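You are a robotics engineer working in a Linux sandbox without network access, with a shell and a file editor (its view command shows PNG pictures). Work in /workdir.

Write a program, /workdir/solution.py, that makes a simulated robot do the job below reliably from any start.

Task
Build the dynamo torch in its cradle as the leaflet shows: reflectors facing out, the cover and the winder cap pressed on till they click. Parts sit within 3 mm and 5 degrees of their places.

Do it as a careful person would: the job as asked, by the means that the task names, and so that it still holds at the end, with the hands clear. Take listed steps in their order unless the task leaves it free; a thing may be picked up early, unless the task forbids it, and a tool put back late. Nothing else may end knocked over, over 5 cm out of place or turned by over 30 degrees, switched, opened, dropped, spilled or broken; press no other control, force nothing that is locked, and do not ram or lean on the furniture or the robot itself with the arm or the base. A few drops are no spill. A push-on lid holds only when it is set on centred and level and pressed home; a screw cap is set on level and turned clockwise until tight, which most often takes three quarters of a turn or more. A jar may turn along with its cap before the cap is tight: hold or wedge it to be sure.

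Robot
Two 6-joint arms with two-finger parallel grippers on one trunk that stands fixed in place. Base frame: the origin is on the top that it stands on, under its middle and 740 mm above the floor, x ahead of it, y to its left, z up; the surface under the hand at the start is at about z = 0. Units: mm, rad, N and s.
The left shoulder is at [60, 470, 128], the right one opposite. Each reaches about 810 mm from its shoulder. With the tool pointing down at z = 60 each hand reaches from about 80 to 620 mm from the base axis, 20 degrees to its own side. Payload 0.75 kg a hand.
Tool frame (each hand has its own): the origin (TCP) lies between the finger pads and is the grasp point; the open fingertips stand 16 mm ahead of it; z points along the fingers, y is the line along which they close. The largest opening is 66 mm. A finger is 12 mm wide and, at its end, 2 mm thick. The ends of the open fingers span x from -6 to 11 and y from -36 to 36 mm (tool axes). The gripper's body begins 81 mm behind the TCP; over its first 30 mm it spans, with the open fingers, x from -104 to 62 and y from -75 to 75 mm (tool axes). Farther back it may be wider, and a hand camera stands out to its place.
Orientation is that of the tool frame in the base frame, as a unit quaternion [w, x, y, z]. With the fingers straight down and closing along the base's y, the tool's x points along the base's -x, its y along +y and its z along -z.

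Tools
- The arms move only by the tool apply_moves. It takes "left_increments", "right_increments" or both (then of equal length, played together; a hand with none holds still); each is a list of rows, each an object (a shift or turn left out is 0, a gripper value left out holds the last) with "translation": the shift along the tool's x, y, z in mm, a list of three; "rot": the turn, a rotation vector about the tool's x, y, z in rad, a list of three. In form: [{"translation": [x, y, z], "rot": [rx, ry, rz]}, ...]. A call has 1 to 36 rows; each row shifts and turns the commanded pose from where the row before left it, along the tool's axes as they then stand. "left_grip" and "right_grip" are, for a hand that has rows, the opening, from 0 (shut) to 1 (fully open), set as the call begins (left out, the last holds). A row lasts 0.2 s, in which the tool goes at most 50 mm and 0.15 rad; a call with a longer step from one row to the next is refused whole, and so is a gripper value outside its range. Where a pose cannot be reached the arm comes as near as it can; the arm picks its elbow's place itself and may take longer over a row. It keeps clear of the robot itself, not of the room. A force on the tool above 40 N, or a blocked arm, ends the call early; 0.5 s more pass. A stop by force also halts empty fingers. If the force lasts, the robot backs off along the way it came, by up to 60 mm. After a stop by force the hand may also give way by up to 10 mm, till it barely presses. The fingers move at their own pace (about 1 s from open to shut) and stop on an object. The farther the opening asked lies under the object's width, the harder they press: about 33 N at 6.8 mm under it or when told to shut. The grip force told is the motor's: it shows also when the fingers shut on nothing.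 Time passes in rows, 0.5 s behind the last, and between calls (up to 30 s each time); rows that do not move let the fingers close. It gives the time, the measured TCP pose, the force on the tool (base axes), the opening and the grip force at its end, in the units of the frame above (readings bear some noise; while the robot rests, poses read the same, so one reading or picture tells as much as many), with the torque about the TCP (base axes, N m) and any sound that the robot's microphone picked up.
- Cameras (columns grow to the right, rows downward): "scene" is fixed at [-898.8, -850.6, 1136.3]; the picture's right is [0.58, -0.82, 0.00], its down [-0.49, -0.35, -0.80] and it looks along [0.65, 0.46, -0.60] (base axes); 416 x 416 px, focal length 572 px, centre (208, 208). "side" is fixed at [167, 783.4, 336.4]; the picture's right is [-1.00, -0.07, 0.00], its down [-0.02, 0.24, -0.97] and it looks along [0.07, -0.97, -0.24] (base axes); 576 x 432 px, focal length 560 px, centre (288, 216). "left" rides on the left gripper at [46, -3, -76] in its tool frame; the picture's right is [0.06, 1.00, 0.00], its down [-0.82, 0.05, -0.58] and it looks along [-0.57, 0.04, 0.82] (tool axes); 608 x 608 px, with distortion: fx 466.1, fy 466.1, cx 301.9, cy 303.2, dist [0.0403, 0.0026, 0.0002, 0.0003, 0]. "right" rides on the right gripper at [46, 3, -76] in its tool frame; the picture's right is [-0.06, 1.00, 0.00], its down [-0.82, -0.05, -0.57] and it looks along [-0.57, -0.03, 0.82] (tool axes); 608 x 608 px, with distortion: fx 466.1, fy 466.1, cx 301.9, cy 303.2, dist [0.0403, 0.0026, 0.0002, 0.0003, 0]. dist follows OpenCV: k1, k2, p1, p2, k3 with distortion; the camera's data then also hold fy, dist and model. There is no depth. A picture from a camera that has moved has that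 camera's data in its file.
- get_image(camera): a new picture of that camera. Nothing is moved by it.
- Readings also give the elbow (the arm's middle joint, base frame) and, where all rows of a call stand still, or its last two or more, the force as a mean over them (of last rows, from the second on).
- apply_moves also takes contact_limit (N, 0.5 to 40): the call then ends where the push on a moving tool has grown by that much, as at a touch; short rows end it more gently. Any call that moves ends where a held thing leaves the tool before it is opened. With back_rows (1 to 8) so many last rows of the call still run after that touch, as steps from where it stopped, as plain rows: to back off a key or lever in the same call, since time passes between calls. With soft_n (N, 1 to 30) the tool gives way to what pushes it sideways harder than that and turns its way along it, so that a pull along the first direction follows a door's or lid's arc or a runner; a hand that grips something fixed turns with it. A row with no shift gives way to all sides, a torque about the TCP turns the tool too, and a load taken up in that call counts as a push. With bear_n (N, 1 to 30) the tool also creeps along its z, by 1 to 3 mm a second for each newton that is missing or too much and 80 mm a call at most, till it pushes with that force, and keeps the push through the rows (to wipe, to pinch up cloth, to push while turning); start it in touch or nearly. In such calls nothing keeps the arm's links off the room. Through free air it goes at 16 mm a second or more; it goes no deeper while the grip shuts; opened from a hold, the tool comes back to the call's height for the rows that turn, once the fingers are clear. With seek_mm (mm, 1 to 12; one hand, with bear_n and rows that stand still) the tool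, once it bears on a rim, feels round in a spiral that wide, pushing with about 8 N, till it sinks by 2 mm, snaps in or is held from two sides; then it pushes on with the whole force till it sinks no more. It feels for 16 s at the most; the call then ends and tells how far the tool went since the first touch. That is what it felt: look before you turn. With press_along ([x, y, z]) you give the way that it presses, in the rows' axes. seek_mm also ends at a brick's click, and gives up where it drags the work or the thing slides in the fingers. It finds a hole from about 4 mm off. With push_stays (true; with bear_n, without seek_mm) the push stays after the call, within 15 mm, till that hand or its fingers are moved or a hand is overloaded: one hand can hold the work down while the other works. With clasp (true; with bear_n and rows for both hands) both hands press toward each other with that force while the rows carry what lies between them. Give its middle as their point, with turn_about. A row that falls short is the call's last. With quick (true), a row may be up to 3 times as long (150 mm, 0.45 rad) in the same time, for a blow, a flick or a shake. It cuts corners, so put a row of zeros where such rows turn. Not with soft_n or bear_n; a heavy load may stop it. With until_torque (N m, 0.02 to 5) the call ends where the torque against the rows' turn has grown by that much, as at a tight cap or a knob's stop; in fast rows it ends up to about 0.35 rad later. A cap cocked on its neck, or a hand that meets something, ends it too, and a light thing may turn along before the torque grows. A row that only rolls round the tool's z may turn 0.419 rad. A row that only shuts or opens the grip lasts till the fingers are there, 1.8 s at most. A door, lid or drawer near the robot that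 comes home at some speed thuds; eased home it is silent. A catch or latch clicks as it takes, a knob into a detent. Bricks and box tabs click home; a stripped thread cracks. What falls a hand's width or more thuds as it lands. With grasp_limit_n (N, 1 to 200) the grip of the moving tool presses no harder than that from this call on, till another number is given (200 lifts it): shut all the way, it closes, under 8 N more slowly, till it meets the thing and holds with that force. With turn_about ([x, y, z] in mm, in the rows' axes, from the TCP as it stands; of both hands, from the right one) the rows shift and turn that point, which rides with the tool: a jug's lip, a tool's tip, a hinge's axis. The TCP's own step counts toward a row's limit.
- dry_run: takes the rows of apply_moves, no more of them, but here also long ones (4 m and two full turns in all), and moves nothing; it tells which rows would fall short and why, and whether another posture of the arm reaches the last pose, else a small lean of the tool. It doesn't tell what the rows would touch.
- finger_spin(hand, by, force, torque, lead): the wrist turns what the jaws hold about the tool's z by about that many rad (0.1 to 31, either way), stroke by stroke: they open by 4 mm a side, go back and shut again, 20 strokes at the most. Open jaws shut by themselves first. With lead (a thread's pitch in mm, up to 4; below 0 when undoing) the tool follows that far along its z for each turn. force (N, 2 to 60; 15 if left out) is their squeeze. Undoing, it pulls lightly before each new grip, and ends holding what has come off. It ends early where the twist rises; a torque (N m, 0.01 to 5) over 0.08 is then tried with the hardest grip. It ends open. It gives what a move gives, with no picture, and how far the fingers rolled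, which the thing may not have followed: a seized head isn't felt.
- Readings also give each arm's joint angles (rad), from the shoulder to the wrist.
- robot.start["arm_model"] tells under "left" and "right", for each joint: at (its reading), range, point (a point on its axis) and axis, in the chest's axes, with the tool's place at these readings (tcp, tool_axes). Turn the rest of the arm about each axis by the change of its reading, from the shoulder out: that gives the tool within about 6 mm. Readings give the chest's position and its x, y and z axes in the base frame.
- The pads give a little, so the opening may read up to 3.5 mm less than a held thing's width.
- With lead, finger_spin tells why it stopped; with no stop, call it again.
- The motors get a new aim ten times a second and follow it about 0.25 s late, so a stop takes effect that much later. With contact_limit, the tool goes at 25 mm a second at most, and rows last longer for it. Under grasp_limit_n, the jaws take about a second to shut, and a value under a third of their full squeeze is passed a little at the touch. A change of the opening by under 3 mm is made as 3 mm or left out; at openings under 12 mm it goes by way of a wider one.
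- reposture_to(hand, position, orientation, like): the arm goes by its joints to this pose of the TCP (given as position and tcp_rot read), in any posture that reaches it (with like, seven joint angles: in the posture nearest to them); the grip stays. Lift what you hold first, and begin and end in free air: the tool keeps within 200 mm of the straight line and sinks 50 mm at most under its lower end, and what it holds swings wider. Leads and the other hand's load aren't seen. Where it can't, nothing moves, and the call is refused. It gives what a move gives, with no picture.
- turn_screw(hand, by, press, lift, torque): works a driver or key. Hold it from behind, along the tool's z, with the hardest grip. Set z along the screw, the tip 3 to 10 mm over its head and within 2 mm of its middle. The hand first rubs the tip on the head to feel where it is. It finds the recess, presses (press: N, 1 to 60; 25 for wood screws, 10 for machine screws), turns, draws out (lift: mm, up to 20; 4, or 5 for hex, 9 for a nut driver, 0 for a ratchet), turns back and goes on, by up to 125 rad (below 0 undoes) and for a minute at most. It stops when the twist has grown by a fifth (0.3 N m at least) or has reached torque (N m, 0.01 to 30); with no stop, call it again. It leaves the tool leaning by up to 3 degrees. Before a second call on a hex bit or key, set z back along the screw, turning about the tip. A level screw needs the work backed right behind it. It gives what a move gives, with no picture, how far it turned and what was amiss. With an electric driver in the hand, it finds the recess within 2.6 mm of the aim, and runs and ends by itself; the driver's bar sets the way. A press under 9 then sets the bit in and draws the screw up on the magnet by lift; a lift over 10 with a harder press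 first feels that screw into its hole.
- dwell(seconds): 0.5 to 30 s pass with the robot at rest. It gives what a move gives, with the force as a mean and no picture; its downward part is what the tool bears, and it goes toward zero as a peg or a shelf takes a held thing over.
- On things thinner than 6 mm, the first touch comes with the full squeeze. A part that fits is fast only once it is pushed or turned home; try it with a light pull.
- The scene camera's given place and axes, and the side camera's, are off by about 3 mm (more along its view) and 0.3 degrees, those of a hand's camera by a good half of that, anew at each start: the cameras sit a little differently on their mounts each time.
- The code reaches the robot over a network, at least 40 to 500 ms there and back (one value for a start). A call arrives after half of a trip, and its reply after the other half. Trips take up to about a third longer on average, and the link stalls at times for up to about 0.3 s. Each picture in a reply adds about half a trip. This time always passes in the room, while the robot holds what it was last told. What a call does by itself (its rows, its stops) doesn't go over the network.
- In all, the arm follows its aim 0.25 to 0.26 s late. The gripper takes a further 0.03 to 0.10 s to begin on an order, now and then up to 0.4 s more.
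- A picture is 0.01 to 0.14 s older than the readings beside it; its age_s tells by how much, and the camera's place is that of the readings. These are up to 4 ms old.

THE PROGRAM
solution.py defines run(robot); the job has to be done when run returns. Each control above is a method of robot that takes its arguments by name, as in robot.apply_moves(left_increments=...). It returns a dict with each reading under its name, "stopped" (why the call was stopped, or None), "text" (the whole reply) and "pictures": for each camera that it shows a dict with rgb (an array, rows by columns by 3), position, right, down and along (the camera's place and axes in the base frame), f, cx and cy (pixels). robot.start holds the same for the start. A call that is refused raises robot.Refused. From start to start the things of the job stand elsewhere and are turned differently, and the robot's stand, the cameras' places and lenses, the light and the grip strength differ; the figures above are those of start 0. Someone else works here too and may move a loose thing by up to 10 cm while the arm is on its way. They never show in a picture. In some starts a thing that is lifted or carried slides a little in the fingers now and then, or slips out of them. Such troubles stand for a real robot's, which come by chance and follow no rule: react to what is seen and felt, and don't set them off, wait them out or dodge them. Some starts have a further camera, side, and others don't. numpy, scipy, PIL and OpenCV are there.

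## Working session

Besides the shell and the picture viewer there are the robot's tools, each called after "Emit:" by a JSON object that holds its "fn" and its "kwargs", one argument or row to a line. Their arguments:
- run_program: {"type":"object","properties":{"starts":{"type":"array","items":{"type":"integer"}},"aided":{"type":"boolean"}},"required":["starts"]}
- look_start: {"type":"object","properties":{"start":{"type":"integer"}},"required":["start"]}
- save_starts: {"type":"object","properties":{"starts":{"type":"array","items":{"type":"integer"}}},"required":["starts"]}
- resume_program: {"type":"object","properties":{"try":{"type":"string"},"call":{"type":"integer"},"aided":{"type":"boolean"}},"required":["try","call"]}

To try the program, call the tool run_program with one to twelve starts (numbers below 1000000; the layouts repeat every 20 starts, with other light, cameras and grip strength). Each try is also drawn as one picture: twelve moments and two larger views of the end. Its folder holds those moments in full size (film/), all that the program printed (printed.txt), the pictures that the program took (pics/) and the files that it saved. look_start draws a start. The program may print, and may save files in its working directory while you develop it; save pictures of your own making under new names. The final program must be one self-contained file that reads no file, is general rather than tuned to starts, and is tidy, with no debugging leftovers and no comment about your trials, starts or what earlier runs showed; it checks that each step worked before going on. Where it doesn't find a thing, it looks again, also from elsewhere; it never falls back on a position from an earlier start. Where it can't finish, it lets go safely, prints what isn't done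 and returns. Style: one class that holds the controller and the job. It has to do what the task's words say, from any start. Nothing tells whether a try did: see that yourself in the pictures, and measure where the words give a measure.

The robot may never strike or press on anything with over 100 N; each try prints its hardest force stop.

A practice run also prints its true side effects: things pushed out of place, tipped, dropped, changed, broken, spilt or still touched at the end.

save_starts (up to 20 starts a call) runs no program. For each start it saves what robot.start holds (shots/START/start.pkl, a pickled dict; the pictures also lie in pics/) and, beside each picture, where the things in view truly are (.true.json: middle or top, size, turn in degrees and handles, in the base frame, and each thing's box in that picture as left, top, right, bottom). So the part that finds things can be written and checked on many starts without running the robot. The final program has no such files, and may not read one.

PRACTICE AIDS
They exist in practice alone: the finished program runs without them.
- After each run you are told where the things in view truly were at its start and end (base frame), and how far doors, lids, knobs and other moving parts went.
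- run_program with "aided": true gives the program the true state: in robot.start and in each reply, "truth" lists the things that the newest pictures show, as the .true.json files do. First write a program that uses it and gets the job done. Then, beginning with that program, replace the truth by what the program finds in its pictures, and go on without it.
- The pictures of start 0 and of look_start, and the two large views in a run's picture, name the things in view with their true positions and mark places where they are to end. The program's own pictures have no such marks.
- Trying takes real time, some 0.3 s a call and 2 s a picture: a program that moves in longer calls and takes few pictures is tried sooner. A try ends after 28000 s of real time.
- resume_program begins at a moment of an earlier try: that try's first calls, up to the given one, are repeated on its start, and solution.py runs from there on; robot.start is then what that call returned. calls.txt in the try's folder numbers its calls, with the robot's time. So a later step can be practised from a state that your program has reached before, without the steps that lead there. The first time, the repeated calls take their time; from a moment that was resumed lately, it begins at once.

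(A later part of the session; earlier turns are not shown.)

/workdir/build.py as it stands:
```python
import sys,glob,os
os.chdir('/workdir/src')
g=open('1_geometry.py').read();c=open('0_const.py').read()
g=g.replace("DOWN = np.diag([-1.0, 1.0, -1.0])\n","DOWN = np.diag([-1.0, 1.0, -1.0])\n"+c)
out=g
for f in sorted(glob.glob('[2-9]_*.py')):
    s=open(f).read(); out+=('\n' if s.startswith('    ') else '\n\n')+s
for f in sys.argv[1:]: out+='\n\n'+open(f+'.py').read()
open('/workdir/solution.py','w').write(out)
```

```bash
cd /workdir; cat src/7_handling.py
```

```text
    # ------------------------------------------------------------ planning

    def seat(self, part, turn=0.0):
        return self.places[SHELL] @ upright(part.seat[0], 0, part.seat[1], turn)

    def ease(self, arm, goal, rise, opening, ignore):
        """The arm's least clearance on the way down to the tool pose goal from rise mm over it; -inf if it cannot go."""
        postures = [posture(arm, raised(goal, height)) for height in (0, rise)]
        if any(q is None for q in postures):
            return -np.inf
        return self.clearance(arm, np.array(postures), opening, ['other arm'] + ignore).min()

    def grips(self, arm, part, place, holds, leans):
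        """The ways in which the arm can take the part from this place, the best first. What has failed counts for less."""
        reach = np.linalg.norm(place[:3, 3] - arm.points[1])
        grips = []
        for hold in holds:
            for turn, (roll, pitch) in product(hold.turns, leans):
                tool = grip_pose(hold, turn, roll, pitch)
                gap = min(self.ease(arm, place @ tool, part.high[2] - hold.height + 12, hold.gape, [part]), 18)
                gap -= 7 * sum(np.linalg.norm(untwist(inv(T) @ place @ tool) / np.repeat((25, 0.3), 3)) < 1 for T in arm.failed_grips)
                held = inv(grip_pose(hold, wrap(turn + 0.01, part.period) - 0.01 if part.period else 0, 0, pitch))
                merit = gap - reach / 100 - 35 * abs(roll) - 10 * abs(pitch) - 3 * (hold is not part.holds[0])
                grips.append(SimpleNamespace(arm=arm, hold=hold, tool=tool, held=held, gap=gap, merit=merit, onward=None))
        return sorted((grip for grip in grips if grip.gap > 1), key=lambda grip: -grip.merit)

    def seating(self, arm, part, held):
        """The merit and the turn of the best way for the arm to seat the part that it holds in the pose held, or None."""
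        ways = []
        for turn in (0, np.pi) if part.period <= 180 * DEG else (0,):
            goal = self.seat(part, turn) @ inv(held)
            gap = self.ease(arm, goal, part.entry + HOVER, part.holds[0].width + 12, [SHELL, part] + self.fitted)
            if gap > 5:
                ways.append((min(gap, 25) - np.linalg.norm(goal[:3, 3] - arm.points[1]) / 60, turn))
        return max(ways, default=None)

    def direct_grip(self, part, place, arms):
        """The best upright grip with which the part can go from this place straight to its seat, or None."""
        best, best_merit = None, -np.inf
        for arm in arms:
            for grip in self.grips(arm, part, place, part.holds[:1], LEANS[:1])[:2]:
                seating = self.seating(arm, part, grip.held)
                if seating and grip.merit + seating[0] > best_merit:
                    best, best_merit = grip, grip.merit + seating[0]
        return best

    def free_places(self, arm, load, near, takers):
        """Yields places on the table, the nearest first, where the arm can set the load down and a taker reaches it."""
        part = load.part
        xs, ys = np.meshgrid(np.arange(40, 480, 20.0), np.arange(-420, 421, 20.0))
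        points = np.c_[xs.ravel(), ys.ravel(), np.zeros(xs.size)]
        room = self.table_room(points + (0, 0, 10), part) - part.high[1]
        reach = [np.linalg.norm((points - one.points[1])[:, :2], axis=1) for one in takers + [arm]]
        usable = (room > 22) & (np.min(reach, axis=0) > 200) & (np.min(reach[:-1], axis=0) < 565) & (reach[-1] < 580)
        points, cost = points[usable], (np.linalg.norm(points - near, axis=1) - 6 * np.minimum(room, 60))[usable]
        for point, yaw in product(points[np.argsort(cost)[:150]], np.arange(12) * 30 * DEG):
            place = upright(*point, yaw)
            if (self.table_room(apply(place, part.outline), part).min() > 20
                    and self.ease(arm, place @ inv(load.pose), 25, load.hold.gape, [part]) > 12):
                yield place

    def plan(self, part):
        """The grip to take the part with; its onward place is set if the part must first be moved on the table."""
        place = self.places[part]
        direct = self.direct_grip(part, place, self.arms)
        if direct is not None and direct.gap > 6:
            return direct
        takers = [arm for arm in self.arms
                  if any(self.seating(arm, part, inv(grip_pose(part.holds[0], turn))) for turn in (0, np.pi))]
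        grips = [grip for arm in self.arms for grip in self.grips(arm, part, place, part.holds, LEANS)[:4]]
        for grip in sorted(grips, key=lambda grip: -grip.merit) if takers else []:
            if direct is not None and direct.merit >= grip.merit - 2:
                break
            load = SimpleNamespace(part=part, hold=grip.hold, pose=grip.held)
            for grip.onward in self.free_places(grip.arm, load, place[:3, 3], takers):
                then = self.direct_grip(part, grip.onward, takers)
                if then is not None and then.gap > 12:
                    return grip
        if direct is None:
            raise Trouble('no arm can bring the %s to its place' % part.name)
        return direct

    # ------------------------------------------------------------ handling

    def load_in(self, arm, place):
        """Where the load is, in the axes of this place."""
        return (inv(place) @ self.tool(arm) @ arm.load.pose)[:3, 3]

    def measure_load(self, arm, view, doubt=(0.4, 0.3, 1.5, 0.005, 0.03, 0.01)):
        """Measures how the load sits in the fingers, where it may have slid."""
        part, others = arm.load.part, self.bodies(view, arm.load.part)
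        fits = [refine(view, part, inv(arm.mount) @ raised(arm.load.pose, slid), doubt, others) for slid in (0, 2.5, -2.5, 5)]
        fit = max(fits, key=lambda fit: fit.fit + 0.12 * (fit is fits[0]))
        if fit.fit > 0.35:
            arm.load.pose = arm.mount @ fit.pose
        return fit

    def take_hold(self, arm, load, goal):
        """Lowers the open fingers round a part till the tool is at goal, and shuts them on it."""
        opening, part = arm.opening, load.part
        self.slide(arm, raised(goal, 1), 8)
        self.settle(arm, goal, 1.2, 4)
        self.settle(arm, goal, 2, 4)
        if not self.is_at(arm, goal, 2.5):
            arm.failed_grips.append(goal)
            raise Trouble('the fingers do not get down beside the %s' % part.name)
        x, _, z = apply(inv(self.tool(arm)) @ self.places[part], (load.hold.x, 0, 0))
        self.grip(arm, 0)
        if not -3.6 < arm.opening - load.hold.width < (-0.5 if part is DRIVE_GEAR else 1.5):
            self.grip(arm, opening)
            arm.failed_grips.append(goal)
            raise Trouble('the fingers have no good hold of the %s' % part.name)
        load.pose = pose((x, 0, z), load.pose[:3, :3]) @ pose((-load.hold.x, 0, 0))
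        arm.load = load
        del self.places[part]
        self.slide(arm, lifted(arm, self.tool(arm), 20), 8)
        self.measure_load(arm, self.look(arm), (1.2, 0.3, 0.7, 0.005, 0.03, 0.015))

    def pick(self, part, grip):
        """Takes the part off the table, measuring it again on the way down."""
        arm, hold, goal = grip.arm, grip.hold, self.places[part] @ grip.tool
        top = part.high[2] - hold.height
        roomy = self.ease(arm, raised(goal, top + 6), 0, FULL_OPENING, [part]) > 2
        self.travel(arm, lifted(arm, goal, top + 30), FULL_OPENING if roomy else hold.gape)
        for height in (top + 12, top + 6):
            if not self.locate(self.look(arm), part, 10, 0.1):
                raise Trouble('the %s is not where it was' % part.name)
            shift, goal = np.linalg.norm((self.places[part] @ grip.tool - goal)[:3, 3]), self.places[part] @ grip.tool
            if shift > 4 and self.ease(arm, goal, 0, hold.gape, [part]) < min(grip.gap, 3):
                raise Trouble('the %s has moved' % part.name)
            self.settle(arm, raised(goal, height), 1.5, 3)
        self.grip(arm, hold.gape)
        self.take_hold(arm, SimpleNamespace(part=part, hold=hold, pose=grip.held), goal)

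    def lower(self, arm, place, offset):
        """Lowers the load step by step, offset from this place, till it rests on something."""
        for _ in range(20):
            height = self.load_in(arm, place)[2]
            goal = place @ pose((*offset, height - 2.5)) @ inv(arm.load.pose)
            for push in (1, 6):
                self.slide(arm, goal, 3, push)
                if self.load_in(arm, place)[2] < height - 1:
                    break
            else:
                return

    def let_go(self, arm):
        """Puts the load back on the map."""
        T = self.tool(arm) @ arm.load.pose
        self.places[arm.load.part], arm.load = upright(*T[:2, 3], 0, yaw_of(T)), None

    def release(self, arm):
        """Opens the fingers round the resting load and draws them up off it."""
        self.bear(arm, 0)
        part, hold = arm.load.part, arm.load.hold
        self.let_go(arm)
        self.grip(arm, hold.width + 12)
        self.slide(arm, lifted(arm, self.tool(arm), part.high[2] - hold.height + 15), 10)

    def put_down(self, arm, place):
        self.travel(arm, raised(place, 25) @ inv(arm.load.pose))
        self.measure_load(arm, self.look(arm))
        self.settle(arm, raised(place, 4) @ inv(arm.load.pose), 2, 3)
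        self.lower(arm, place, (0, 0))
        self.release(arm)

    def press_home(self, arm):
        """Presses the load down ever harder till it clicks, and a little more."""
        for push in range(10, 35, 3):
            self.bear(arm, push)
            if self.clicked:
                self.bear(arm, push + 3)
                return True
        return False

    def sight_seat(self, arm, turn):
        """Measures the load and what it goes onto in one picture, and returns the load's seat as that picture has it."""
        part, view = arm.load.part, self.look(arm)
        self.measure_load(arm, view)
        camera, seat = camera_of(view), self.seat(part, turn)
        host, doubt, least = (DRIVE_GEAR, (1.5, 1.5, 0.4, 0.004, 0.004, 0.05), 25) if part is CAP else (
            SHELL, (1, 1, 0.5, 0.004, 0.004, 0.01), 60)
        fit = refine(view, host, inv(camera) @ self.places[host], doubt, self.bodies(view, host), (9, 6, 4, 2.5))
        if fit.fit > 0.5 and fit.count > least:
            seat = camera @ fit.pose @ inv(self.places[host]) @ seat
        return upright(*seat[:2, 3], part.seat[1], yaw_of(seat))

    def insert(self, arm):
        """Sets the load in its place in the shell, trying the likeliest spots in turn till it sinks in. Returns its turn."""
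        part = arm.load.part
        seating = self.seating(arm, part, arm.load.pose)
        if seating is None:
            raise Trouble('the %s arm cannot seat the %s as it holds it' % (arm.hand, part.name))
        turn, misses, self.clicked = seating[1], [], False
        self.travel(arm, raised(self.seat(part, turn), part.entry + HOVER) @ inv(arm.load.pose))
        seat, height = self.sight_seat(arm, turn), part.entry
        for _ in range(20):
            offset = next_offset(misses)
            self.settle(arm, seat @ pose((*offset, height + 3)) @ inv(arm.load.pose), 0.8, 4)
            self.lower(arm, seat, offset)
            self.measure_load(arm, self.look(arm))
            *landed, height = self.load_in(arm, seat)
            if part in CLICKING:
                if self.clicked or height < part.rim / 2 + 1 and self.press_home(arm):
                    return turn
            elif height < part.rim / 2:
                self.bear(arm, 8)
                return turn
            misses.append((offset, np.array(landed)))
            self.slide(arm, raised(self.tool(arm), 3.5), 3, 0)
        raise Trouble('the %s does not go into its place' % part.name)

    # ------------------------------------------------------------ the job

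    def is_seated(self, arm, part):
        """Whether a picture from over the part shows it in its seat."""
        self.slide(arm, lifted(arm, self.tool(arm), 20))
        self.grip(arm, FULL_OPENING)
        view = self.look(arm)
        seat = inv(camera_of(view)) @ self.places[part]
        fit = refine(view, part, seat, (2, 2, 2, 0.03, 0.03, 0.05), self.bodies(view, part), (12, 7, 4, 2.5))
        return fit.fit > 0.47 and np.all(np.abs(untwist(inv(seat) @ fit.pose)) < np.repeat((3.3, 5 * DEG), 3))

    def fit(self, part):
        """One go at a part. It either ends in its seat, or on a spot of the table from which it can be taken there."""
        self.inspect(part)
        grip = self.plan(part)
        arm = grip.arm
        self.pick(part, grip)
        if grip.onward is not None:
            self.put_down(arm, grip.onward)
            return
        for _ in range(3):
            load, turn = arm.load, self.insert(arm)
            self.release(arm)
            self.places[part] = self.seat(part, turn)
            if self.is_seated(arm, part):
                self.fitted.append(part)
                return
            self.grip(arm, load.hold.width + 12)
            self.take_hold(arm, load, self.places[part] @ inv(load.pose))

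    def empty_hands(self):
        """Sets down on the table what a hand still holds."""
        for arm in self.arms:
            if arm.load is not None:
                self.grip(arm, 0)
                place = next(self.free_places(arm, arm.load, self.tool(arm)[:3, 3], [arm]), None)
                if place is None:
                    raise Trouble('there is no room to set the %s down' % arm.load.part.name)
                self.put_down(arm, place)

    def clear_away(self):
        self.empty_hands()
        for arm in self.arms:
            self.park(arm)

    def attempt(self, *steps):
        """Takes these steps in turn, and tells whether all of them worked."""
        try:
            for step in steps:
                step()
        except (Trouble, self.robot.Refused) as trouble:
            print('Setback: %s.' % trouble)
            return False
        return True

    def build(self):
        """Does the job as far as it can be done, leaves the hands empty and clear, and tells how it went."""
        if any(self.attempt(self.survey) for _ in range(2)):
            for part in PARTS:
                for _ in range(10):
                    if part not in self.fitted:
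                        self.attempt(self.empty_hands, lambda: self.fit(part))
                if part not in self.fitted:
                    break
        any(self.attempt(self.clear_away) for _ in range(3))
        missing = [part.name for part in PARTS if part not in self.fitted]
        print('Not fitted: %s.' % ', '.join(missing) if missing else 'The torch is built.')


def run(robot):
    TorchBuilder(robot).build()
```

```bash
cd /workdir; cat src/5_motion.py src/6_seeing.py
```

```text
class Trouble(Exception):
    """A step that did not work out."""


class TorchBuilder:
    """Holds the controller of both arms, what they know of the table, and the job."""

    def __init__(self, robot):
        self.robot = robot
        self.reply = robot.start
        self.arms = [make_arm(robot.start, hand) for hand in ('left', 'right')]
        self.leaflet = None
        self.clutter = None
        self.places = {}
        self.fitted = []
        self.clicked = False
        self.take_readings(robot.start)

    # ------------------------------------------------------------ moving

    def take_readings(self, reply):
        self.reply = reply
        self.clicked |= any(sound in str(reply.get('heard')) for sound in ('snap', 'click'))
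        for arm in self.arms:
            angles = np.array(reply[arm.hand + '_joint angles'])[arm.real]
            T, points, axes = forward(arm, angles)
            rounding = np.array(reply[arm.hand + '_position']) - T[:3, 3]
            arm.read = angles + np.linalg.lstsq(np.cross(axes, T[:3, 3] - points).T, rounding, rcond=0.1)[0]
            arm.opening = reply[arm.hand + '_opening']
        return reply

    def joints(self, arm):
        return arm.read + arm.offset

    def tool(self, arm):
        """Where the tool truly is."""
        return forward(arm, self.joints(arm))[0]

    def other(self, arm):
        return self.arms[arm is self.arms[0]]

    def anchor(self, arm):
        """Rows are relative and their sum drifts: give the robot the present aim anew, as an absolute pose."""
        arm.trim = np.zeros(6)
        aim = arm.read + lead(arm, arm.read, 0, 0)
        T = forward(arm, aim)[0]
        x, y, z, w = Rotation.from_matrix(T[:3, :3]).as_quat().tolist()
        try:
            self.take_readings(self.robot.reposture_to(hand=arm.hand, position=T[:3, 3].tolist(), orientation=[w, x, y, z],
                                                       like=self.reply[arm.hand + '_joint angles']))
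        except self.robot.Refused:
            aim = aim if arm.aim is None else arm.aim
        arm.aim = aim

    def send(self, arm, rows, opening=None):
        """Plays the rows. It is trouble if they are stopped or the load is lost."""
        grip = {} if opening is None else {arm.hand + '_grip': float(np.clip(opening / FULL_OPENING, 0, 1))}
        stopped = self.take_readings(self.robot.apply_moves(**{arm.hand + '_increments': rows}, **grip))['stopped']
        if arm.load is not None and arm.opening < 0.5 * arm.load.hold.width:
            stopped = 'the %s is not in the fingers' % arm.load.part.name
            self.let_go(arm)
        if stopped:
            arm.aim = arm.read + lead(arm, arm.read, 0, 0)
            raise Trouble('the %s arm was stopped: %s' % (arm.hand, stopped))

    def grip(self, arm, opening):
        self.send(arm, [{}], opening)

    def follow(self, arm, path, opening=None, push=None):
        """Plays postures, one a row, leading each joint by its sag and friction.

        push: the force straight down, in N, where the tool may be in touch."""
        before, heading, aims = self.joints(arm), np.zeros(6), []
        for q in path:
            moving = np.abs(q - before) > 0.0012
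            heading, before = np.where(moving, np.sign(q - before), heading), np.where(moving, q, before)
            aims.append(q - arm.offset + lead(arm, q, heading, push or 0))
        poses, rows = forward(arm, np.array([arm.aim] + aims))[0], []
        for a, b in zip(poses, poses[1:]):
            step = untwist(inv(a) @ b)
            n = int(max(np.linalg.norm(step[:3]) / 49, np.linalg.norm(step[3:]) / 0.148)) + 1
            rows += [{'translation': (rot(-step[3:] * i / n) @ step[:3] / n).tolist(), 'rot': (step[3:] / n).tolist()}
                     for i in range(n)]
        for first in range(0, len(rows), 36):
            self.send(arm, rows[first:first + 36], opening)
        arm.aim = aims[-1]
        if push is None:
            arm.trim += 0.3 * np.abs(heading) * np.clip(path[-1] - self.joints(arm), -0.012, 0.012)

    def bear(self, arm, push):
        self.follow(arm, [self.joints(arm)] * 2, push=push)

    def paced(self, arm, corners, speed):
        """Postures, one a row, through these corners at speed mm a row, eased at both ends."""
        corners = np.array(corners)
        poses = forward(arm, corners)[0]
        cost = [max(np.linalg.norm(step[:3]) / speed, np.linalg.norm(step[3:]) / 0.13, 1e-6)
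                for step in (untwist(inv(a) @ b) for a, b in zip(poses, poses[1:]))]
        at = np.r_[0, np.cumsum(cost)]
        n = int(np.ceil(at[-1] + min(1.0, at[-1])))
        pace = np.minimum(1, np.minimum(np.arange(n) + 1, n - np.arange(n)) / 2)
        times = at[-1] * np.cumsum(pace) / pace.sum()
        return np.stack([np.interp(times, at, column) for column in corners.T], 1)

    def line(self, arm, q, goal):
        """Postures along the straight way from posture q to the tool pose goal, or None."""
        T = forward(arm, q)[0]
        step = untwist(inv(T) @ goal)
        n = int(max(np.linalg.norm(step[:3]) / 12, np.linalg.norm(step[3:]) / 0.1)) + 1
        path = [q]
        for i in range(n):
            path.append(converge(arm, T @ twist(step * (i + 1) / n), path[-1]))
            if path[-1] is None:
                return None
        return path

    def slide(self, arm, goal, speed=15.0, push=None):
        """Moves the tool straight to goal."""
        path = self.line(arm, self.joints(arm), goal)
        if path is None:
            raise Trouble('the %s arm cannot reach that far' % arm.hand)
        self.follow(arm, self.paced(arm, path, speed), push=push)

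    def is_at(self, arm, goal, within):
        """Whether the point between the fingertips is within so many mm of where the tool pose goal puts it."""
        error = untwist(inv(goal @ TIPS) @ self.tool(arm) @ TIPS)
        return max(np.hypot(*error[:2]), abs(error[2]) / 1.5, np.linalg.norm(error[3:]) * 35) < within

    def settle(self, arm, goal, within, tries):
        """Corrects the tool's pose till it is within so many mm of goal, or the tries are used up."""
        for _ in range(tries):
            if not self.is_at(arm, goal, within):
                self.slide(arm, goal)

    def room(self, points, ignore=()):
        """How far these points are from the trunk and from all that is known on the table, but the things to ignore."""
        gaps = [trunk_distance(points)]
        gaps += [part.distance(apply(inv(T), points)) for part, T in self.places.items() if part not in ignore]
        if self.leaflet is not None:
            gaps.append(leaflet_distance(apply(inv(self.leaflet), points)))
        if self.clutter is not None:
            beside = self.clutter.query(points[..., :2], distance_upper_bound=200)[0] - 10
            gaps.append(np.maximum(beside, points[..., 2] - CLUTTER_TOP))
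        return np.min(gaps, axis=0)

    def table_room(self, points, part):
        """How far these points of the table are from the arms' feet and from all else but the part."""
        return np.min([self.room(points, [part])] + [plinth_distance(arm, points) for arm in self.arms], axis=0)

    def clearance(self, arm, postures, opening, ignore=()):
        """For each posture, how far the arm and its load stay from everything known, but the things to ignore."""
        hand, links = body_points(arm, postures, opening)
        if arm.load is not None and arm.load.part not in ignore:
            T = forward(arm, np.atleast_2d(postures))[0] @ arm.load.pose
            hand = np.concatenate([hand, arm.load.part.outline @ T[:, :3, :3].transpose(0, 2, 1) + T[:, None, :3, 3]], 1)
        points = np.concatenate([hand, links], 1)
        girth = np.r_[np.zeros(hand.shape[1]), np.full(links.shape[1], 35.0)]
        gaps = [self.room(points, ignore)]
        if 'other arm' not in ignore:
            other = self.other(arm)
            other_hand, other_links = body_points(other, self.joints(other), other.opening)
            gaps += [cKDTree(other_hand[0]).query(points)[0] - 40, cKDTree(other_links[0]).query(points)[0] - 70]
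        gaps = np.minimum((np.min(gaps, axis=0) - girth).min(1), plinth_distance(arm, hand).min(1))
        return np.where(is_barred(arm, postures, opening), np.minimum(gaps, 0), gaps)

    def route(self, arm, goal, opening):
        """The corners of a way to the posture goal that keeps clear, as low as it can be."""
        here = self.joints(arm)
        ends = [forward(arm, q)[0] for q in (here, goal)]
        hub = arm.points[1] + (230, -np.sign(arm.points[1][1]) * 260, 0)
        margin = 30 if arm.load is None else 18
        best, best_gap = None, -np.inf
        for height in (0, 75, 95, 115, 140, 200, 290):
            up, down = (self.line(arm, q, lifted(arm, T, height - T[2, 3]) if height > T[2, 3] else T)
                        for q, T in zip((here, goal), ends))
            if up is None or down is None:
                continue
            middle = posture(arm, pose((*hub[:2], max(height, 75)), DOWN))
            for between in ([], [np.r_[middle[:5], up[-1][5]], np.r_[middle[:5], down[-1][5]]]):
                turns = [up[-1]] + between + [down[-1]]
                across = [q for a, b in zip(turns, turns[1:]) for q in np.linspace(a, b, int(np.abs(b - a).max() / 0.04) + 2)]
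                way = np.array(up + across + down[::-1])
                gaps = self.clearance(arm, way, opening)
                tips = forward(arm, way)[0] @ TIPS
                wanted = np.min([gap - 2 + 60 * np.abs(way - q).max(1) for gap, q in zip(gaps[[0, -1]], (here, goal))], axis=0)
                gap = min((gaps - np.minimum(margin, wanted)).min(), tips[:, 2, 3].min() - min(40, tips[[0, -1], 2, 3].min() - 3))
                if gap >= 0:
                    return way
                if gap > best_gap:
                    best, best_gap = way, gap
        if best_gap < -12:
            raise Trouble('the %s arm has no clear way' % arm.hand)
        return best

    def drive(self, arm, goal, opening=None):
        """Takes the tool through free air to the pose goal."""
        q = posture(arm, goal)
        if q is None:
            raise Trouble('the %s arm cannot reach that far' % arm.hand)
        self.anchor(arm)
        way = self.route(arm, q, max(arm.opening, opening or 0))
        arm.parked = False
        self.follow(arm, self.paced(arm, way, 45 if arm.load is None else 25), opening)

    def park(self, arm):
        if not arm.parked:
            x, y, _ = arm.points[1]
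            self.drive(arm, pose((x + 230, y - np.sign(y) * 30, 230), DOWN))
            arm.parked = True

    def travel(self, arm, goal, opening=None):
        """Drives one arm, with the other one out of its way."""
        self.park(self.other(arm))
        self.drive(arm, goal, opening)
    # ------------------------------------------------------------ looking

    def picture(self, arm):
        return make_view(self.robot.get_image(camera=arm.hand)['pictures'][arm.hand], arm)

    def look(self, arm):
        return develop(self.picture(arm))

    def pan(self, arm, x, y):
        """Pictures all round, taken by rolling the wrist high over this point on the arm's own side."""
        q = posture(arm, pose((x, y * np.sign(arm.points[1][1]), 240), DOWN))
        rolls = np.arange(-3, 4) * 2 * np.pi / 7
        postures = np.array([np.r_[q[:5], roll] for roll in (rolls if arm.read[5] < 0 else -rolls)])
        pictures = []
        for q in postures[self.clearance(arm, postures, FULL_OPENING, ['other arm']) > 20]:
            self.travel(arm, forward(arm, q)[0], FULL_OPENING)
            pictures.append(self.picture(arm))
        return pictures

    def look_around(self, views, lookouts):
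        """Yields these views, and then ever more of them from one lookout after the other."""
        yield views
        for lookout in lookouts:
            views = views + [develop(picture) for arm in self.arms for picture in self.pan(arm, *lookout)]
            yield views

    def views_of(self, arm, point, distances, leans, margin):
        """The postures, with their tool poses, from which the arm's camera sees point well above the fingers."""
        ray = arm.mount[:3, :3] @ unit(np.array([0, -0.22, 1.0]))
        turns = [rot((0, 0, yaw)) @ rot((0, lean, 0)) @ DOWN for lean in leans for yaw in np.arange(12) * 30 * DEG]
        poses = [pose(point - R @ (arm.mount[:3, 3] + distance * ray), R) for distance in distances for R in turns]
        options = [(q, T) for q, T in ((posture(arm, T), T) for T in poses) if q is not None]
        if not options:
            return []
        gaps = self.clearance(arm, np.array([q for q, _ in options]), FULL_OPENING, ['other arm'])
        return [option for option, gap in zip(options, gaps) if gap > margin]

    def look_at(self, point, distance, roll):
        """A picture of point from about this far, by the nearer arm if it can, with its wrist rolled about so far."""
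        for arm in sorted(self.arms, key=lambda arm: np.linalg.norm(arm.points[1] - point)):
            options = self.views_of(arm, point, (distance, distance + 40), (-0.25, 0, 0.25), 20)
            if options:
                _, T = min(options, key=lambda option: abs(option[0][5] - roll) + 3 * tilt_of(option[1]) + option[1][2, 3] / 80)
                self.travel(arm, T, FULL_OPENING)
                return self.look(arm)
        raise Trouble('no camera gets a view of [%d, %d]' % tuple(point[:2]))

    def bodies(self, view, but):
        """The other known things in the camera's axes, which may hide the one looked for or lie behind it."""
        to_camera = inv(camera_of(view))
        bodies = [(part, to_camera @ T) for part, T in self.places.items()]
        if view.arm.load is not None:
            bodies.append((view.arm.load.part, inv(view.arm.mount) @ view.arm.load.pose))
        return [(part, T) for part, T in bodies if part is not but]

    # ------------------------------------------------------------ calibrating

    def calibrate(self):
        """Fits the joints' offsets, the cameras' lean and the shell's place to all sightings of the shell."""
        def unpack(x):
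            for arm, own in zip(self.arms, x[3:].reshape(2, 9)):
                arm.offset = own[:6] * 0.04
                arm.mount = TIPS @ pose(R=rot(own[6:] * 0.003)) @ inv(TIPS) @ arm.finger_mount
            self.places[SHELL] = upright(x[0], x[1], 0, x[2] / 100)

        def errors(x):
            unpack(x)
            out = [x[3:]]
            for arm in self.arms:
                if arm.sightings:
                    reads, poses, weights = (np.array(column) for column in zip(*arm.sightings))
                    cameras = forward(arm, reads + arm.offset)[0] @ arm.mount
                    gaps = np.linalg.inv(cameras @ poses) @ self.places[SHELL]
                    out.append(np.einsum('nij,nj->ni', weights, np.c_[gaps[:, :3, 3], rotvec(gaps[:, :3, :3])]).ravel())
            return np.concatenate(out)

        shell = self.places[SHELL]
        start = np.r_[shell[:2, 3], yaw_of(shell) * 100, np.ravel([np.r_[arm.offset / 0.04, 0, 0, 0] for arm in self.arms])]
        unpack(least_squares(errors, start, loss='soft_l1', f_scale=2.0).x)

    def sight_shell(self, view, place):
        """Measures the shell, which is near this place, without trusting the camera's own."""
        expected = inv(camera_of(view)) @ place
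        reach, scales = (45, (0.9, 0.95, 1, 1.05, 1.1)) if len(view.arm.sightings) < 3 else (15, (0.97, 1, 1.03))
        rough = match(view, SHELL, [pose(expected[:3, 3] * (k - 1)) @ spun(SHELL, expected, yaw)
                                    for k in scales for yaw in np.array([-2, -1, 0, 1, 2]) * min(0.06, reach / 400)], reach)
        if rough is None:
            return NO_FIT
        fits = [refine(view, SHELL, rough.pose, (10, 10, 10, 0.08, 0.08, 0.08), (), reaches)
                for reaches in ((14, 9, 6, 4, 2.5), (7, 5, 4, 2.5))]
        return max(fits, key=lambda fit: fit.fit)

    def note_shell(self, view, fit):
        if fit.fit > 0.6 and fit.count > 500:
            spread = 4 * np.linalg.inv(fit.information + 1e-6 * np.eye(6)) + np.diag(np.square([0.25] * 3 + [0.002] * 3))
            view.arm.sightings.append((view.read, fit.pose, np.linalg.cholesky(np.linalg.inv(spread)).T))
            self.calibrate()

    def learn_arm(self, arm):
        """Looks at the shell from postures that differ as much as they can, to calibrate the arm."""
        views, wanted = [], len(arm.sightings) + 5
        while len(arm.sightings) < wanted and len(views) < 8:
            distances = (170, 210, 260) if views else (230, 270)
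            options = self.views_of(arm, self.places[SHELL][:3, 3] + (0, 0, 15), distances, (-0.3, 0, 0.25), 35)
            if not options:
                break
            _, T = max(options, key=lambda o: min((np.abs((o[0] - view.read) * (2, 2, 2, 1, 1, 0.6)).sum() for view in views),
                                                  default=-np.abs(o[0] - arm.read).sum()))
            self.travel(arm, T, FULL_OPENING)
            views.append(self.look(arm))
            self.note_shell(views[-1], self.sight_shell(views[-1], self.places[SHELL]))
        if len(arm.sightings) < 3:
            raise Trouble('the %s arm could not be calibrated on the shell' % arm.hand)
        return views

    # ------------------------------------------------------------ finding things

    def search(self, views, part):
        """Where the part most likely stands, going by these pictures; None if nothing looks like it."""
        area = np.prod((part.high - part.low)[:2])
        least = 1500 if part is SHELL else min(area / 40, 400)
        seeds = np.concatenate([patches(view, part.key, least, 3 * area, part.middle[2]) for view in views] + [np.zeros((0, 3))])
        seeds = seeds[self.table_room(seeds, part) > 3]
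        yaws = np.arange(0, part.period or 0.1, 15 * DEG)
        best, best_merit = None, 0.25
        for _ in range(15):
            if not len(seeds):
                break
            close = np.linalg.norm(seeds[:, None] - seeds, axis=2) < 12 + part.radius / 2
            group = close[close.sum(1).argmax()]
            place, seeds = pose(seeds[group].mean(0) - part.middle), seeds[~group]
            sharp = np.array([sharpness(view, part, place) for view in views])
            for index in np.argsort(-sharp)[:3]:
                found = match_standing(views[index], part, place, 15 + part.radius / 2, yaws)
                if found is not None and found.seen > 0.5 and sharp[index] > 0.4 * sharp.max():
                    merit = found.score * (0.2 + 0.8 * found.on_table)
                    if merit > best_merit and self.table_room(apply(found.place, [part.middle]), part)[0] > 3:
                        best, best_merit = found.place, merit
        return best

    def find(self, part, views, lookouts):
        """Puts the part on the map, looking from further places if these views do not show it. Returns all views."""
        for views in self.look_around(views, lookouts):
            place = self.search(views, part)
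            if place is not None:
                self.places[part] = place
                return views
        raise Trouble('the %s is nowhere to be seen' % part.name)

    def survey(self):
        """Calibrates cameras and arms, and maps all that stands on the table."""
        views = []
        for arm in self.arms:
            pictures = self.pan(arm, *LOOKOUTS[0])
            arm.tint = table_tint(pictures)
            arm.mount = arm.finger_mount = measure_mount([develop(picture) for picture in pictures[::2]])
            views += [develop(picture) for picture in pictures]
        views = self.find(SHELL, views, LOOKOUTS[1:])
        place = self.places[SHELL]
        clearest = sorted(views, key=lambda view: -sharpness(view, SHELL, place))[:4]
        either_way = [(T, [self.sight_shell(view, T) for view in clearest]) for T in (place, spun(SHELL, place, np.pi))]
        self.places[SHELL], fits = max(either_way, key=lambda way: sum(fit.count for fit in way[1]))
        for view, fit in zip(clearest, fits):
            self.note_shell(view, fit)
        self.leaflet = find_leaflet(views)
        for arm in self.arms[::-1]:
            views += self.learn_arm(arm)
        self.leaflet = find_leaflet(views)
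        clutter = find_clutter(views)
        self.clutter = cKDTree(clutter[self.room(clutter) > 40, :2])
        for part in sorted(PARTS, key=lambda part: -part.radius):
            views = self.find(part, views, LOOKOUTS[1:])

    def locate(self, view, part, reach, spread):
        """Measures the part, which stands within reach of its place on the map and is turned by spread at most."""
        spread = min(spread, part.period / 2) * (part is not DRIVE_GEAR)
        expected = raised(self.places[part], -self.places[part][2, 3])
        rough = match_standing(view, part, expected, reach, np.linspace(-spread, spread, 2 * int(spread / 0.15) + 1))
        if rough is not None:
            rough = match_standing(view, part, rough.place, 4, (0, -0.1, -0.05, 0.05, 0.1) if spread else (0,))
        if rough is None or rough.suits < 0.35:
            return False
        camera = camera_of(view)
        doubt = (4, 4, 1.2, 0.012, 0.012, 0.1 if spread else 0.001)
        fit = refine(view, part, inv(camera) @ rough.place, doubt, self.bodies(view, part), (9, 6, 4, 2.5))
        if fit.fit < 0.4:
            return False
        place = camera @ fit.pose
        self.places[part] = upright(*place[:3, 3], yaw_of(place) + (square_turn(view, fit.pose) if part is DRIVE_GEAR else 0))
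        return True

    def inspect(self, part):
        """Makes sure from close by where the part is and which way round, and searches for it if it has gone."""
        for attempt in range(3):
            middle = apply(self.places[part], part.middle)
            view = self.look_at(middle, 170 + part.radius / 2, attempt)
            if self.locate(view, part, 25, np.pi):
                return
            views = [view] + [self.look_at(middle, 330, roll) for roll in (-1.5, 1.5)]
            self.find(part, views if attempt == 0 else [], LOOKOUTS[attempt:])
        raise Trouble('the %s cannot be made out' % part.name)
```

```bash
cd /workdir; python3 build.py rec spy; cat spy.py; cat dev/st.py; cat dev/st2.py; wc solution.py
```

```text
import sys,glob,re,numpy as np
for f in sorted(sum([glob.glob('/workdir/runs/'+a+'/log.txt') for a in sys.argv[1:]],[])):
    out=[];n=0;last=None;tr=[]
    for l in open(f):
        if 'lower' in l:
            n+=1;m=re.findall(r'\[([^\]]*)\]',l);last=np.array(m[-1].split(),float)
        if '== plan' in l: n=0
        if 'seated' in l:
            out.append('%2d(%4.1f,%4.1f)'%(n,*last[:2]))
        if '!!' in l: tr.append(l.split('!!')[1].strip().split(': ')[-1][:40])
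    print(f.split('/')[-2][4:].ljust(9),' '.join(out),'|',tr[:4])
import sys,glob,re,numpy as np
np.set_printoptions(precision=2,suppress=True,linewidth=170)
D={};sl=[]
for f in sorted(sum([glob.glob('/workdir/runs/'+a+'/log.txt') for a in sys.argv[1:]],[])):
    prev=None;out=[]
    for l in open(f):
        if '== plan' in l: prev=None;name=l.split('plan ')[1][:12]
        if 'load fit' in l:
            m=re.findall(r'\[([^\]]*)\]',l);p=np.array(m[0].split(),float);a=np.array(m[1].split(),float)
            if prev is not None:
                d=p-prev;across=abs(d[0]*.91+d[2]*.41)
                if across>.6: out.append('%s@%s %s'%(name,l.split()[0],d.round(1)))
            prev=p
        if 'seated' in l and 'fit' in l:
            n=l.split('seated ')[1].split(' fit')[0];m=re.findall(r'\[([^\]]*)\]',l);q=re.search(r'fit (\S+) n (\d+)',l)
            D.setdefault(n,[]).append(np.r_[float(q[1]),int(q[2]),np.array(m[0].split(),float)])
    if out: print(f.split('/')[-2],out)
for n,v in D.items():
    v=np.array(v);print(n.ljust(16),'min',v.min(0),'max',v.max(0))
 1569 10649 84432 solution.pycat: spy.py: No such file or directory
```

Emit:
{"fn": "run_program", "kwargs": {
  "starts": [122,133,134,136,139,131],
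  "aided": true
}}

```text
start 122: the program ran to its end; ended at 734 s after 422 calls; force stops 0; side effects: none; picture: runs/019_start122/film.png
truly, at the start (base frame, mm): reflector block middle [224.0, 212.0, 13.0], turned -57.0 degrees; cell pack middle [320.0, 118.0, 11.0], turned -96.0 degrees; dynamo middle [212.0, 269.0, 9.0], turned 170.0 degrees; small gear middle [50.0, 81.0, 7.0], turned -25.0 degrees; drive gear middle [280.0, -115.0, 15.0], turned -143.0 degrees; torch winder middle [17.0, -314.0, 13.0], turned -49.0 degrees; torch cover middle [396.0, -210.0, 13.0], turned -151.0 degrees; winder cap middle [143.0, -61.0, 6.0], turned -8.0 degrees; leaflet middle [470.0, 90.0, 133.0], turned -97.0 degrees; torch shell middle [208.0, 56.0, 29.0], turned -93.0 degrees
truly, at the end (base frame, mm): reflector block middle [211.0, 110.0, 29.0], turned -93.0 degrees; cell pack middle [210.0, 87.0, 27.0], turned -93.0 degrees; dynamo middle [209.0, 62.0, 25.0], turned -104.0 degrees; small gear middle [207.0, 41.0, 36.0], turned 3.0 degrees; drive gear middle [206.0, 13.0, 52.0], turned 87.0 degrees; torch winder middle [207.0, 37.0, 62.0], turned -93.0 degrees; torch cover middle [208.0, 56.0, 35.0], turned -93.0 degrees; winder cap middle [206.0, 13.0, 67.0], turned -161.0 degrees; parts bin middle [468.0, -499.0, 63.0], turned -3.0 degrees; insulating tape middle [526.0, 579.0, 10.0], turned -93.0 degrees; leaflet middle [470.0, 90.0, 133.0], turned -97.0 degrees; torch shell middle [208.0, 56.0, 29.0], turned -93.0 degrees
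Setback: the winder is not where it was.
The torch is built.
time 733.9 422 fitted 8

start 133: the program ran to its end; ended at 563 s after 400 calls; force stops 0; side effects: none; picture: runs/019_start133/film.png
truly, at the start (base frame, mm): reflector block middle [171.0, 377.0, 13.0], turned 6.0 degrees; cell pack middle [126.0, 98.0, 11.0], turned 154.0 degrees; dynamo middle [-3.0, 168.0, 9.0], turned -162.0 degrees; small gear middle [149.0, 22.0, 7.0], turned -45.0 degrees; drive gear middle [341.0, 15.0, 15.0], turned -9.0 degrees; torch winder middle [118.0, -89.0, 13.0], turned -168.0 degrees; torch cover middle [314.0, -212.0, 13.0], turned -110.0 degrees; winder cap middle [308.0, 116.0, 6.0], turned -127.0 degrees; torch shell middle [251.0, -12.0, 29.0], turned -79.0 degrees; leaflet middle [530.0, 23.0, 133.0], turned -77.0 degrees; insulating tape middle [433.0, 574.0, 10.0], turned -79.0 degrees
truly, at the end (base frame, mm): reflector block middle [242.0, 40.0, 29.0], turned -79.0 degrees; cell pack middle [246.0, 17.0, 27.0], turned 101.0 degrees; dynamo middle [250.0, -7.0, 25.0], turned -62.0 degrees; small gear middle [254.0, -27.0, 36.0], turned -124.0 degrees; drive gear middle [260.0, -55.0, 52.0], turned -79.0 degrees; torch winder middle [255.0, -31.0, 62.0], turned -79.0 degrees; torch cover middle [251.0, -12.0, 35.0], turned -79.0 degrees; winder cap middle [260.0, -55.0, 67.0], turned -56.0 degrees; insulating tape middle [433.0, 574.0, 10.0], turned -79.0 degrees; parts bin middle [639.0, -487.0, 63.0], turned 11.0 degrees
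The torch is built.
time 563.0 400 fitted 8

start 134: the program ran to its end; ended at 628 s after 465 calls; force stops 0; side effects: none; picture: runs/019_start134/film.png
truly, at the start (base frame, mm): reflector block middle [205.0, 141.0, 13.0], turned 132.0 degrees; cell pack middle [316.0, 345.0, 11.0], turned -40.0 degrees; dynamo middle [442.0, 245.0, 9.0], turned 83.0 degrees; small gear middle [405.0, 331.0, 7.0], turned 114.0 degrees; drive gear middle [446.0, 29.0, 15.0], turned -48.0 degrees; torch winder middle [112.0, -7.0, 13.0], turned -115.0 degrees; torch cover middle [369.0, -226.0, 13.0], turned -121.0 degrees; winder cap middle [207.0, 260.0, 6.0], turned 64.0 degrees; torch shell middle [348.0, 128.0, 29.0], turned -83.0 degrees; leaflet middle [587.0, 259.0, 133.0], turned -81.0 degrees
truly, at the end (base frame, mm): reflector block middle [342.0, 182.0, 29.0], turned -83.0 degrees; cell pack middle [344.0, 158.0, 27.0], turned -82.0 degrees; dynamo middle [348.0, 134.0, 25.0], turned 90.0 degrees; small gear middle [351.0, 113.0, 36.0], turned 152.0 degrees; drive gear middle [354.0, 86.0, 52.0], turned 98.0 degrees; torch winder middle [352.0, 110.0, 62.0], turned -83.0 degrees; torch cover middle [349.0, 128.0, 35.0], turned -83.0 degrees; winder cap middle [354.0, 86.0, 67.0], turned 164.0 degrees; leaflet middle [587.0, 259.0, 133.0], turned -81.0 degrees; torch shell middle [349.0, 128.0, 29.0], turned -83.0 degrees; insulating tape middle [566.0, 701.0, 10.0], turned -83.0 degrees
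The torch is built.
time 628.0 465 fitted 8

start 136: the program ran to its end; ended at 805 s after 477 calls; force stops 0; side effects: none; picture: runs/019_start136/film.png
truly, at the start (base frame, mm): reflector block middle [422.0, 30.0, 13.0], turned -67.0 degrees; cell pack middle [119.0, 349.0, 11.0], turned -2.0 degrees; dynamo middle [151.0, 141.0, 9.0], turned 110.0 degrees; small gear middle [460.0, 414.0, 7.0], turned 159.0 degrees; drive gear middle [260.0, 293.0, 15.0], turned 110.0 degrees; torch winder middle [266.0, -106.0, 13.0], turned -11.0 degrees; torch cover middle [377.0, -144.0, 13.0], turned -75.0 degrees; winder cap middle [398.0, -20.0, 6.0], turned -36.0 degrees; torch shell middle [331.0, 116.0, 29.0], turned -80.0 degrees; leaflet middle [609.0, 152.0, 133.0], turned -82.0 degrees
truly, at the end (base frame, mm): reflector block middle [321.0, 169.0, 29.0], turned -80.0 degrees; cell pack middle [325.0, 147.0, 27.0], turned 100.0 degrees; dynamo middle [330.0, 122.0, 25.0], turned -148.0 degrees; small gear middle [334.0, 101.0, 36.0], turned -101.0 degrees; drive gear middle [339.0, 74.0, 52.0], turned -170.0 degrees; torch winder middle [335.0, 98.0, 62.0], turned -80.0 degrees; torch cover middle [331.0, 116.0, 35.0], turned -80.0 degrees; winder cap middle [339.0, 74.0, 67.0], turned 66.0 degrees; torch shell middle [331.0, 116.0, 29.0], turned -80.0 degrees; insulating tape middle [519.0, 699.0, 10.0], turned -80.0 degrees; leaflet middle [609.0, 152.0, 133.0], turned -82.0 degrees
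The torch is built.
time 804.4 477 fitted 8

start 139: the program ran to its end; ended at 596 s after 422 calls; force stops 0; side effects: none; picture: runs/019_start139/film.png
truly, at the start (base frame, mm): reflector block middle [238.0, 233.0, 13.0], turned -86.0 degrees; cell pack middle [241.0, 82.0, 11.0], turned 50.0 degrees; dynamo middle [193.0, 15.0, 9.0], turned -129.0 degrees; small gear middle [282.0, 451.0, 7.0], turned 23.0 degrees; drive gear middle [284.0, -166.0, 15.0], turned 53.0 degrees; torch winder middle [418.0, 46.0, 13.0], turned -40.0 degrees; torch cover middle [418.0, -172.0, 13.0], turned 52.0 degrees; winder cap middle [98.0, 59.0, 6.0], turned 161.0 degrees; torch shell middle [320.0, 88.0, 29.0], turned -85.0 degrees; leaflet middle [571.0, 161.0, 133.0], turned -83.0 degrees
truly, at the end (base frame, mm): reflector block middle [315.0, 141.0, 29.0], turned -85.0 degrees; cell pack middle [317.0, 118.0, 27.0], turned -85.0 degrees; dynamo middle [319.0, 93.0, 25.0], turned -34.0 degrees; small gear middle [321.0, 73.0, 36.0], turned 118.0 degrees; drive gear middle [323.0, 45.0, 52.0], turned -175.0 degrees; torch winder middle [321.0, 69.0, 62.0], turned -85.0 degrees; torch cover middle [320.0, 88.0, 35.0], turned -85.0 degrees; winder cap middle [323.0, 45.0, 67.0], turned -135.0 degrees; insulating tape middle [558.0, 652.0, 10.0], turned -85.0 degrees; torch shell middle [320.0, 88.0, 29.0], turned -85.0 degrees; leaflet middle [571.0, 161.0, 133.0], turned -83.0 degrees; parts bin middle [659.0, -423.0, 63.0], turned 5.0 degrees
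The torch is built.
time 595.5 422 fitted 8

start 131: the program ran to its end; ended at 542 s after 364 calls; force stops 0; side effects: none; picture: runs/019_start131/film.png
truly, at the start (base frame, mm): reflector block middle [289.0, 165.0, 13.0], turned -40.0 degrees; cell pack middle [186.0, 214.0, 11.0], turned -86.0 degrees; dynamo middle [237.0, -5.0, 9.0], turned -97.0 degrees; small gear middle [138.0, 100.0, 7.0], turned -60.0 degrees; drive gear middle [201.0, -134.0, 15.0], turned 77.0 degrees; torch winder middle [165.0, -283.0, 13.0], turned -116.0 degrees; torch cover middle [394.0, -300.0, 13.0], turned 137.0 degrees; winder cap middle [219.0, -269.0, 6.0], turned -112.0 degrees; torch shell middle [316.0, -59.0, 29.0], turned -95.0 degrees; leaflet middle [557.0, 31.0, 133.0], turned -81.0 degrees
truly, at the end (base frame, mm): reflector block middle [322.0, -5.0, 29.0], turned -96.0 degrees; cell pack middle [319.0, -28.0, 27.0], turned -95.0 degrees; dynamo middle [317.0, -53.0, 25.0], turned 167.0 degrees; small gear middle [315.0, -73.0, 36.0], turned -156.0 degrees; drive gear middle [313.0, -101.0, 52.0], turned -5.0 degrees; torch winder middle [315.0, -77.0, 62.0], turned -95.0 degrees; torch cover middle [316.0, -58.0, 35.0], turned -95.0 degrees; winder cap middle [313.0, -101.0, 67.0], turned 152.0 degrees; parts bin middle [553.0, -624.0, 63.0], turned -5.0 degrees; torch shell middle [316.0, -58.0, 29.0], turned -95.0 degrees
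The torch is built.
time 541.8 364 fitted 8
```

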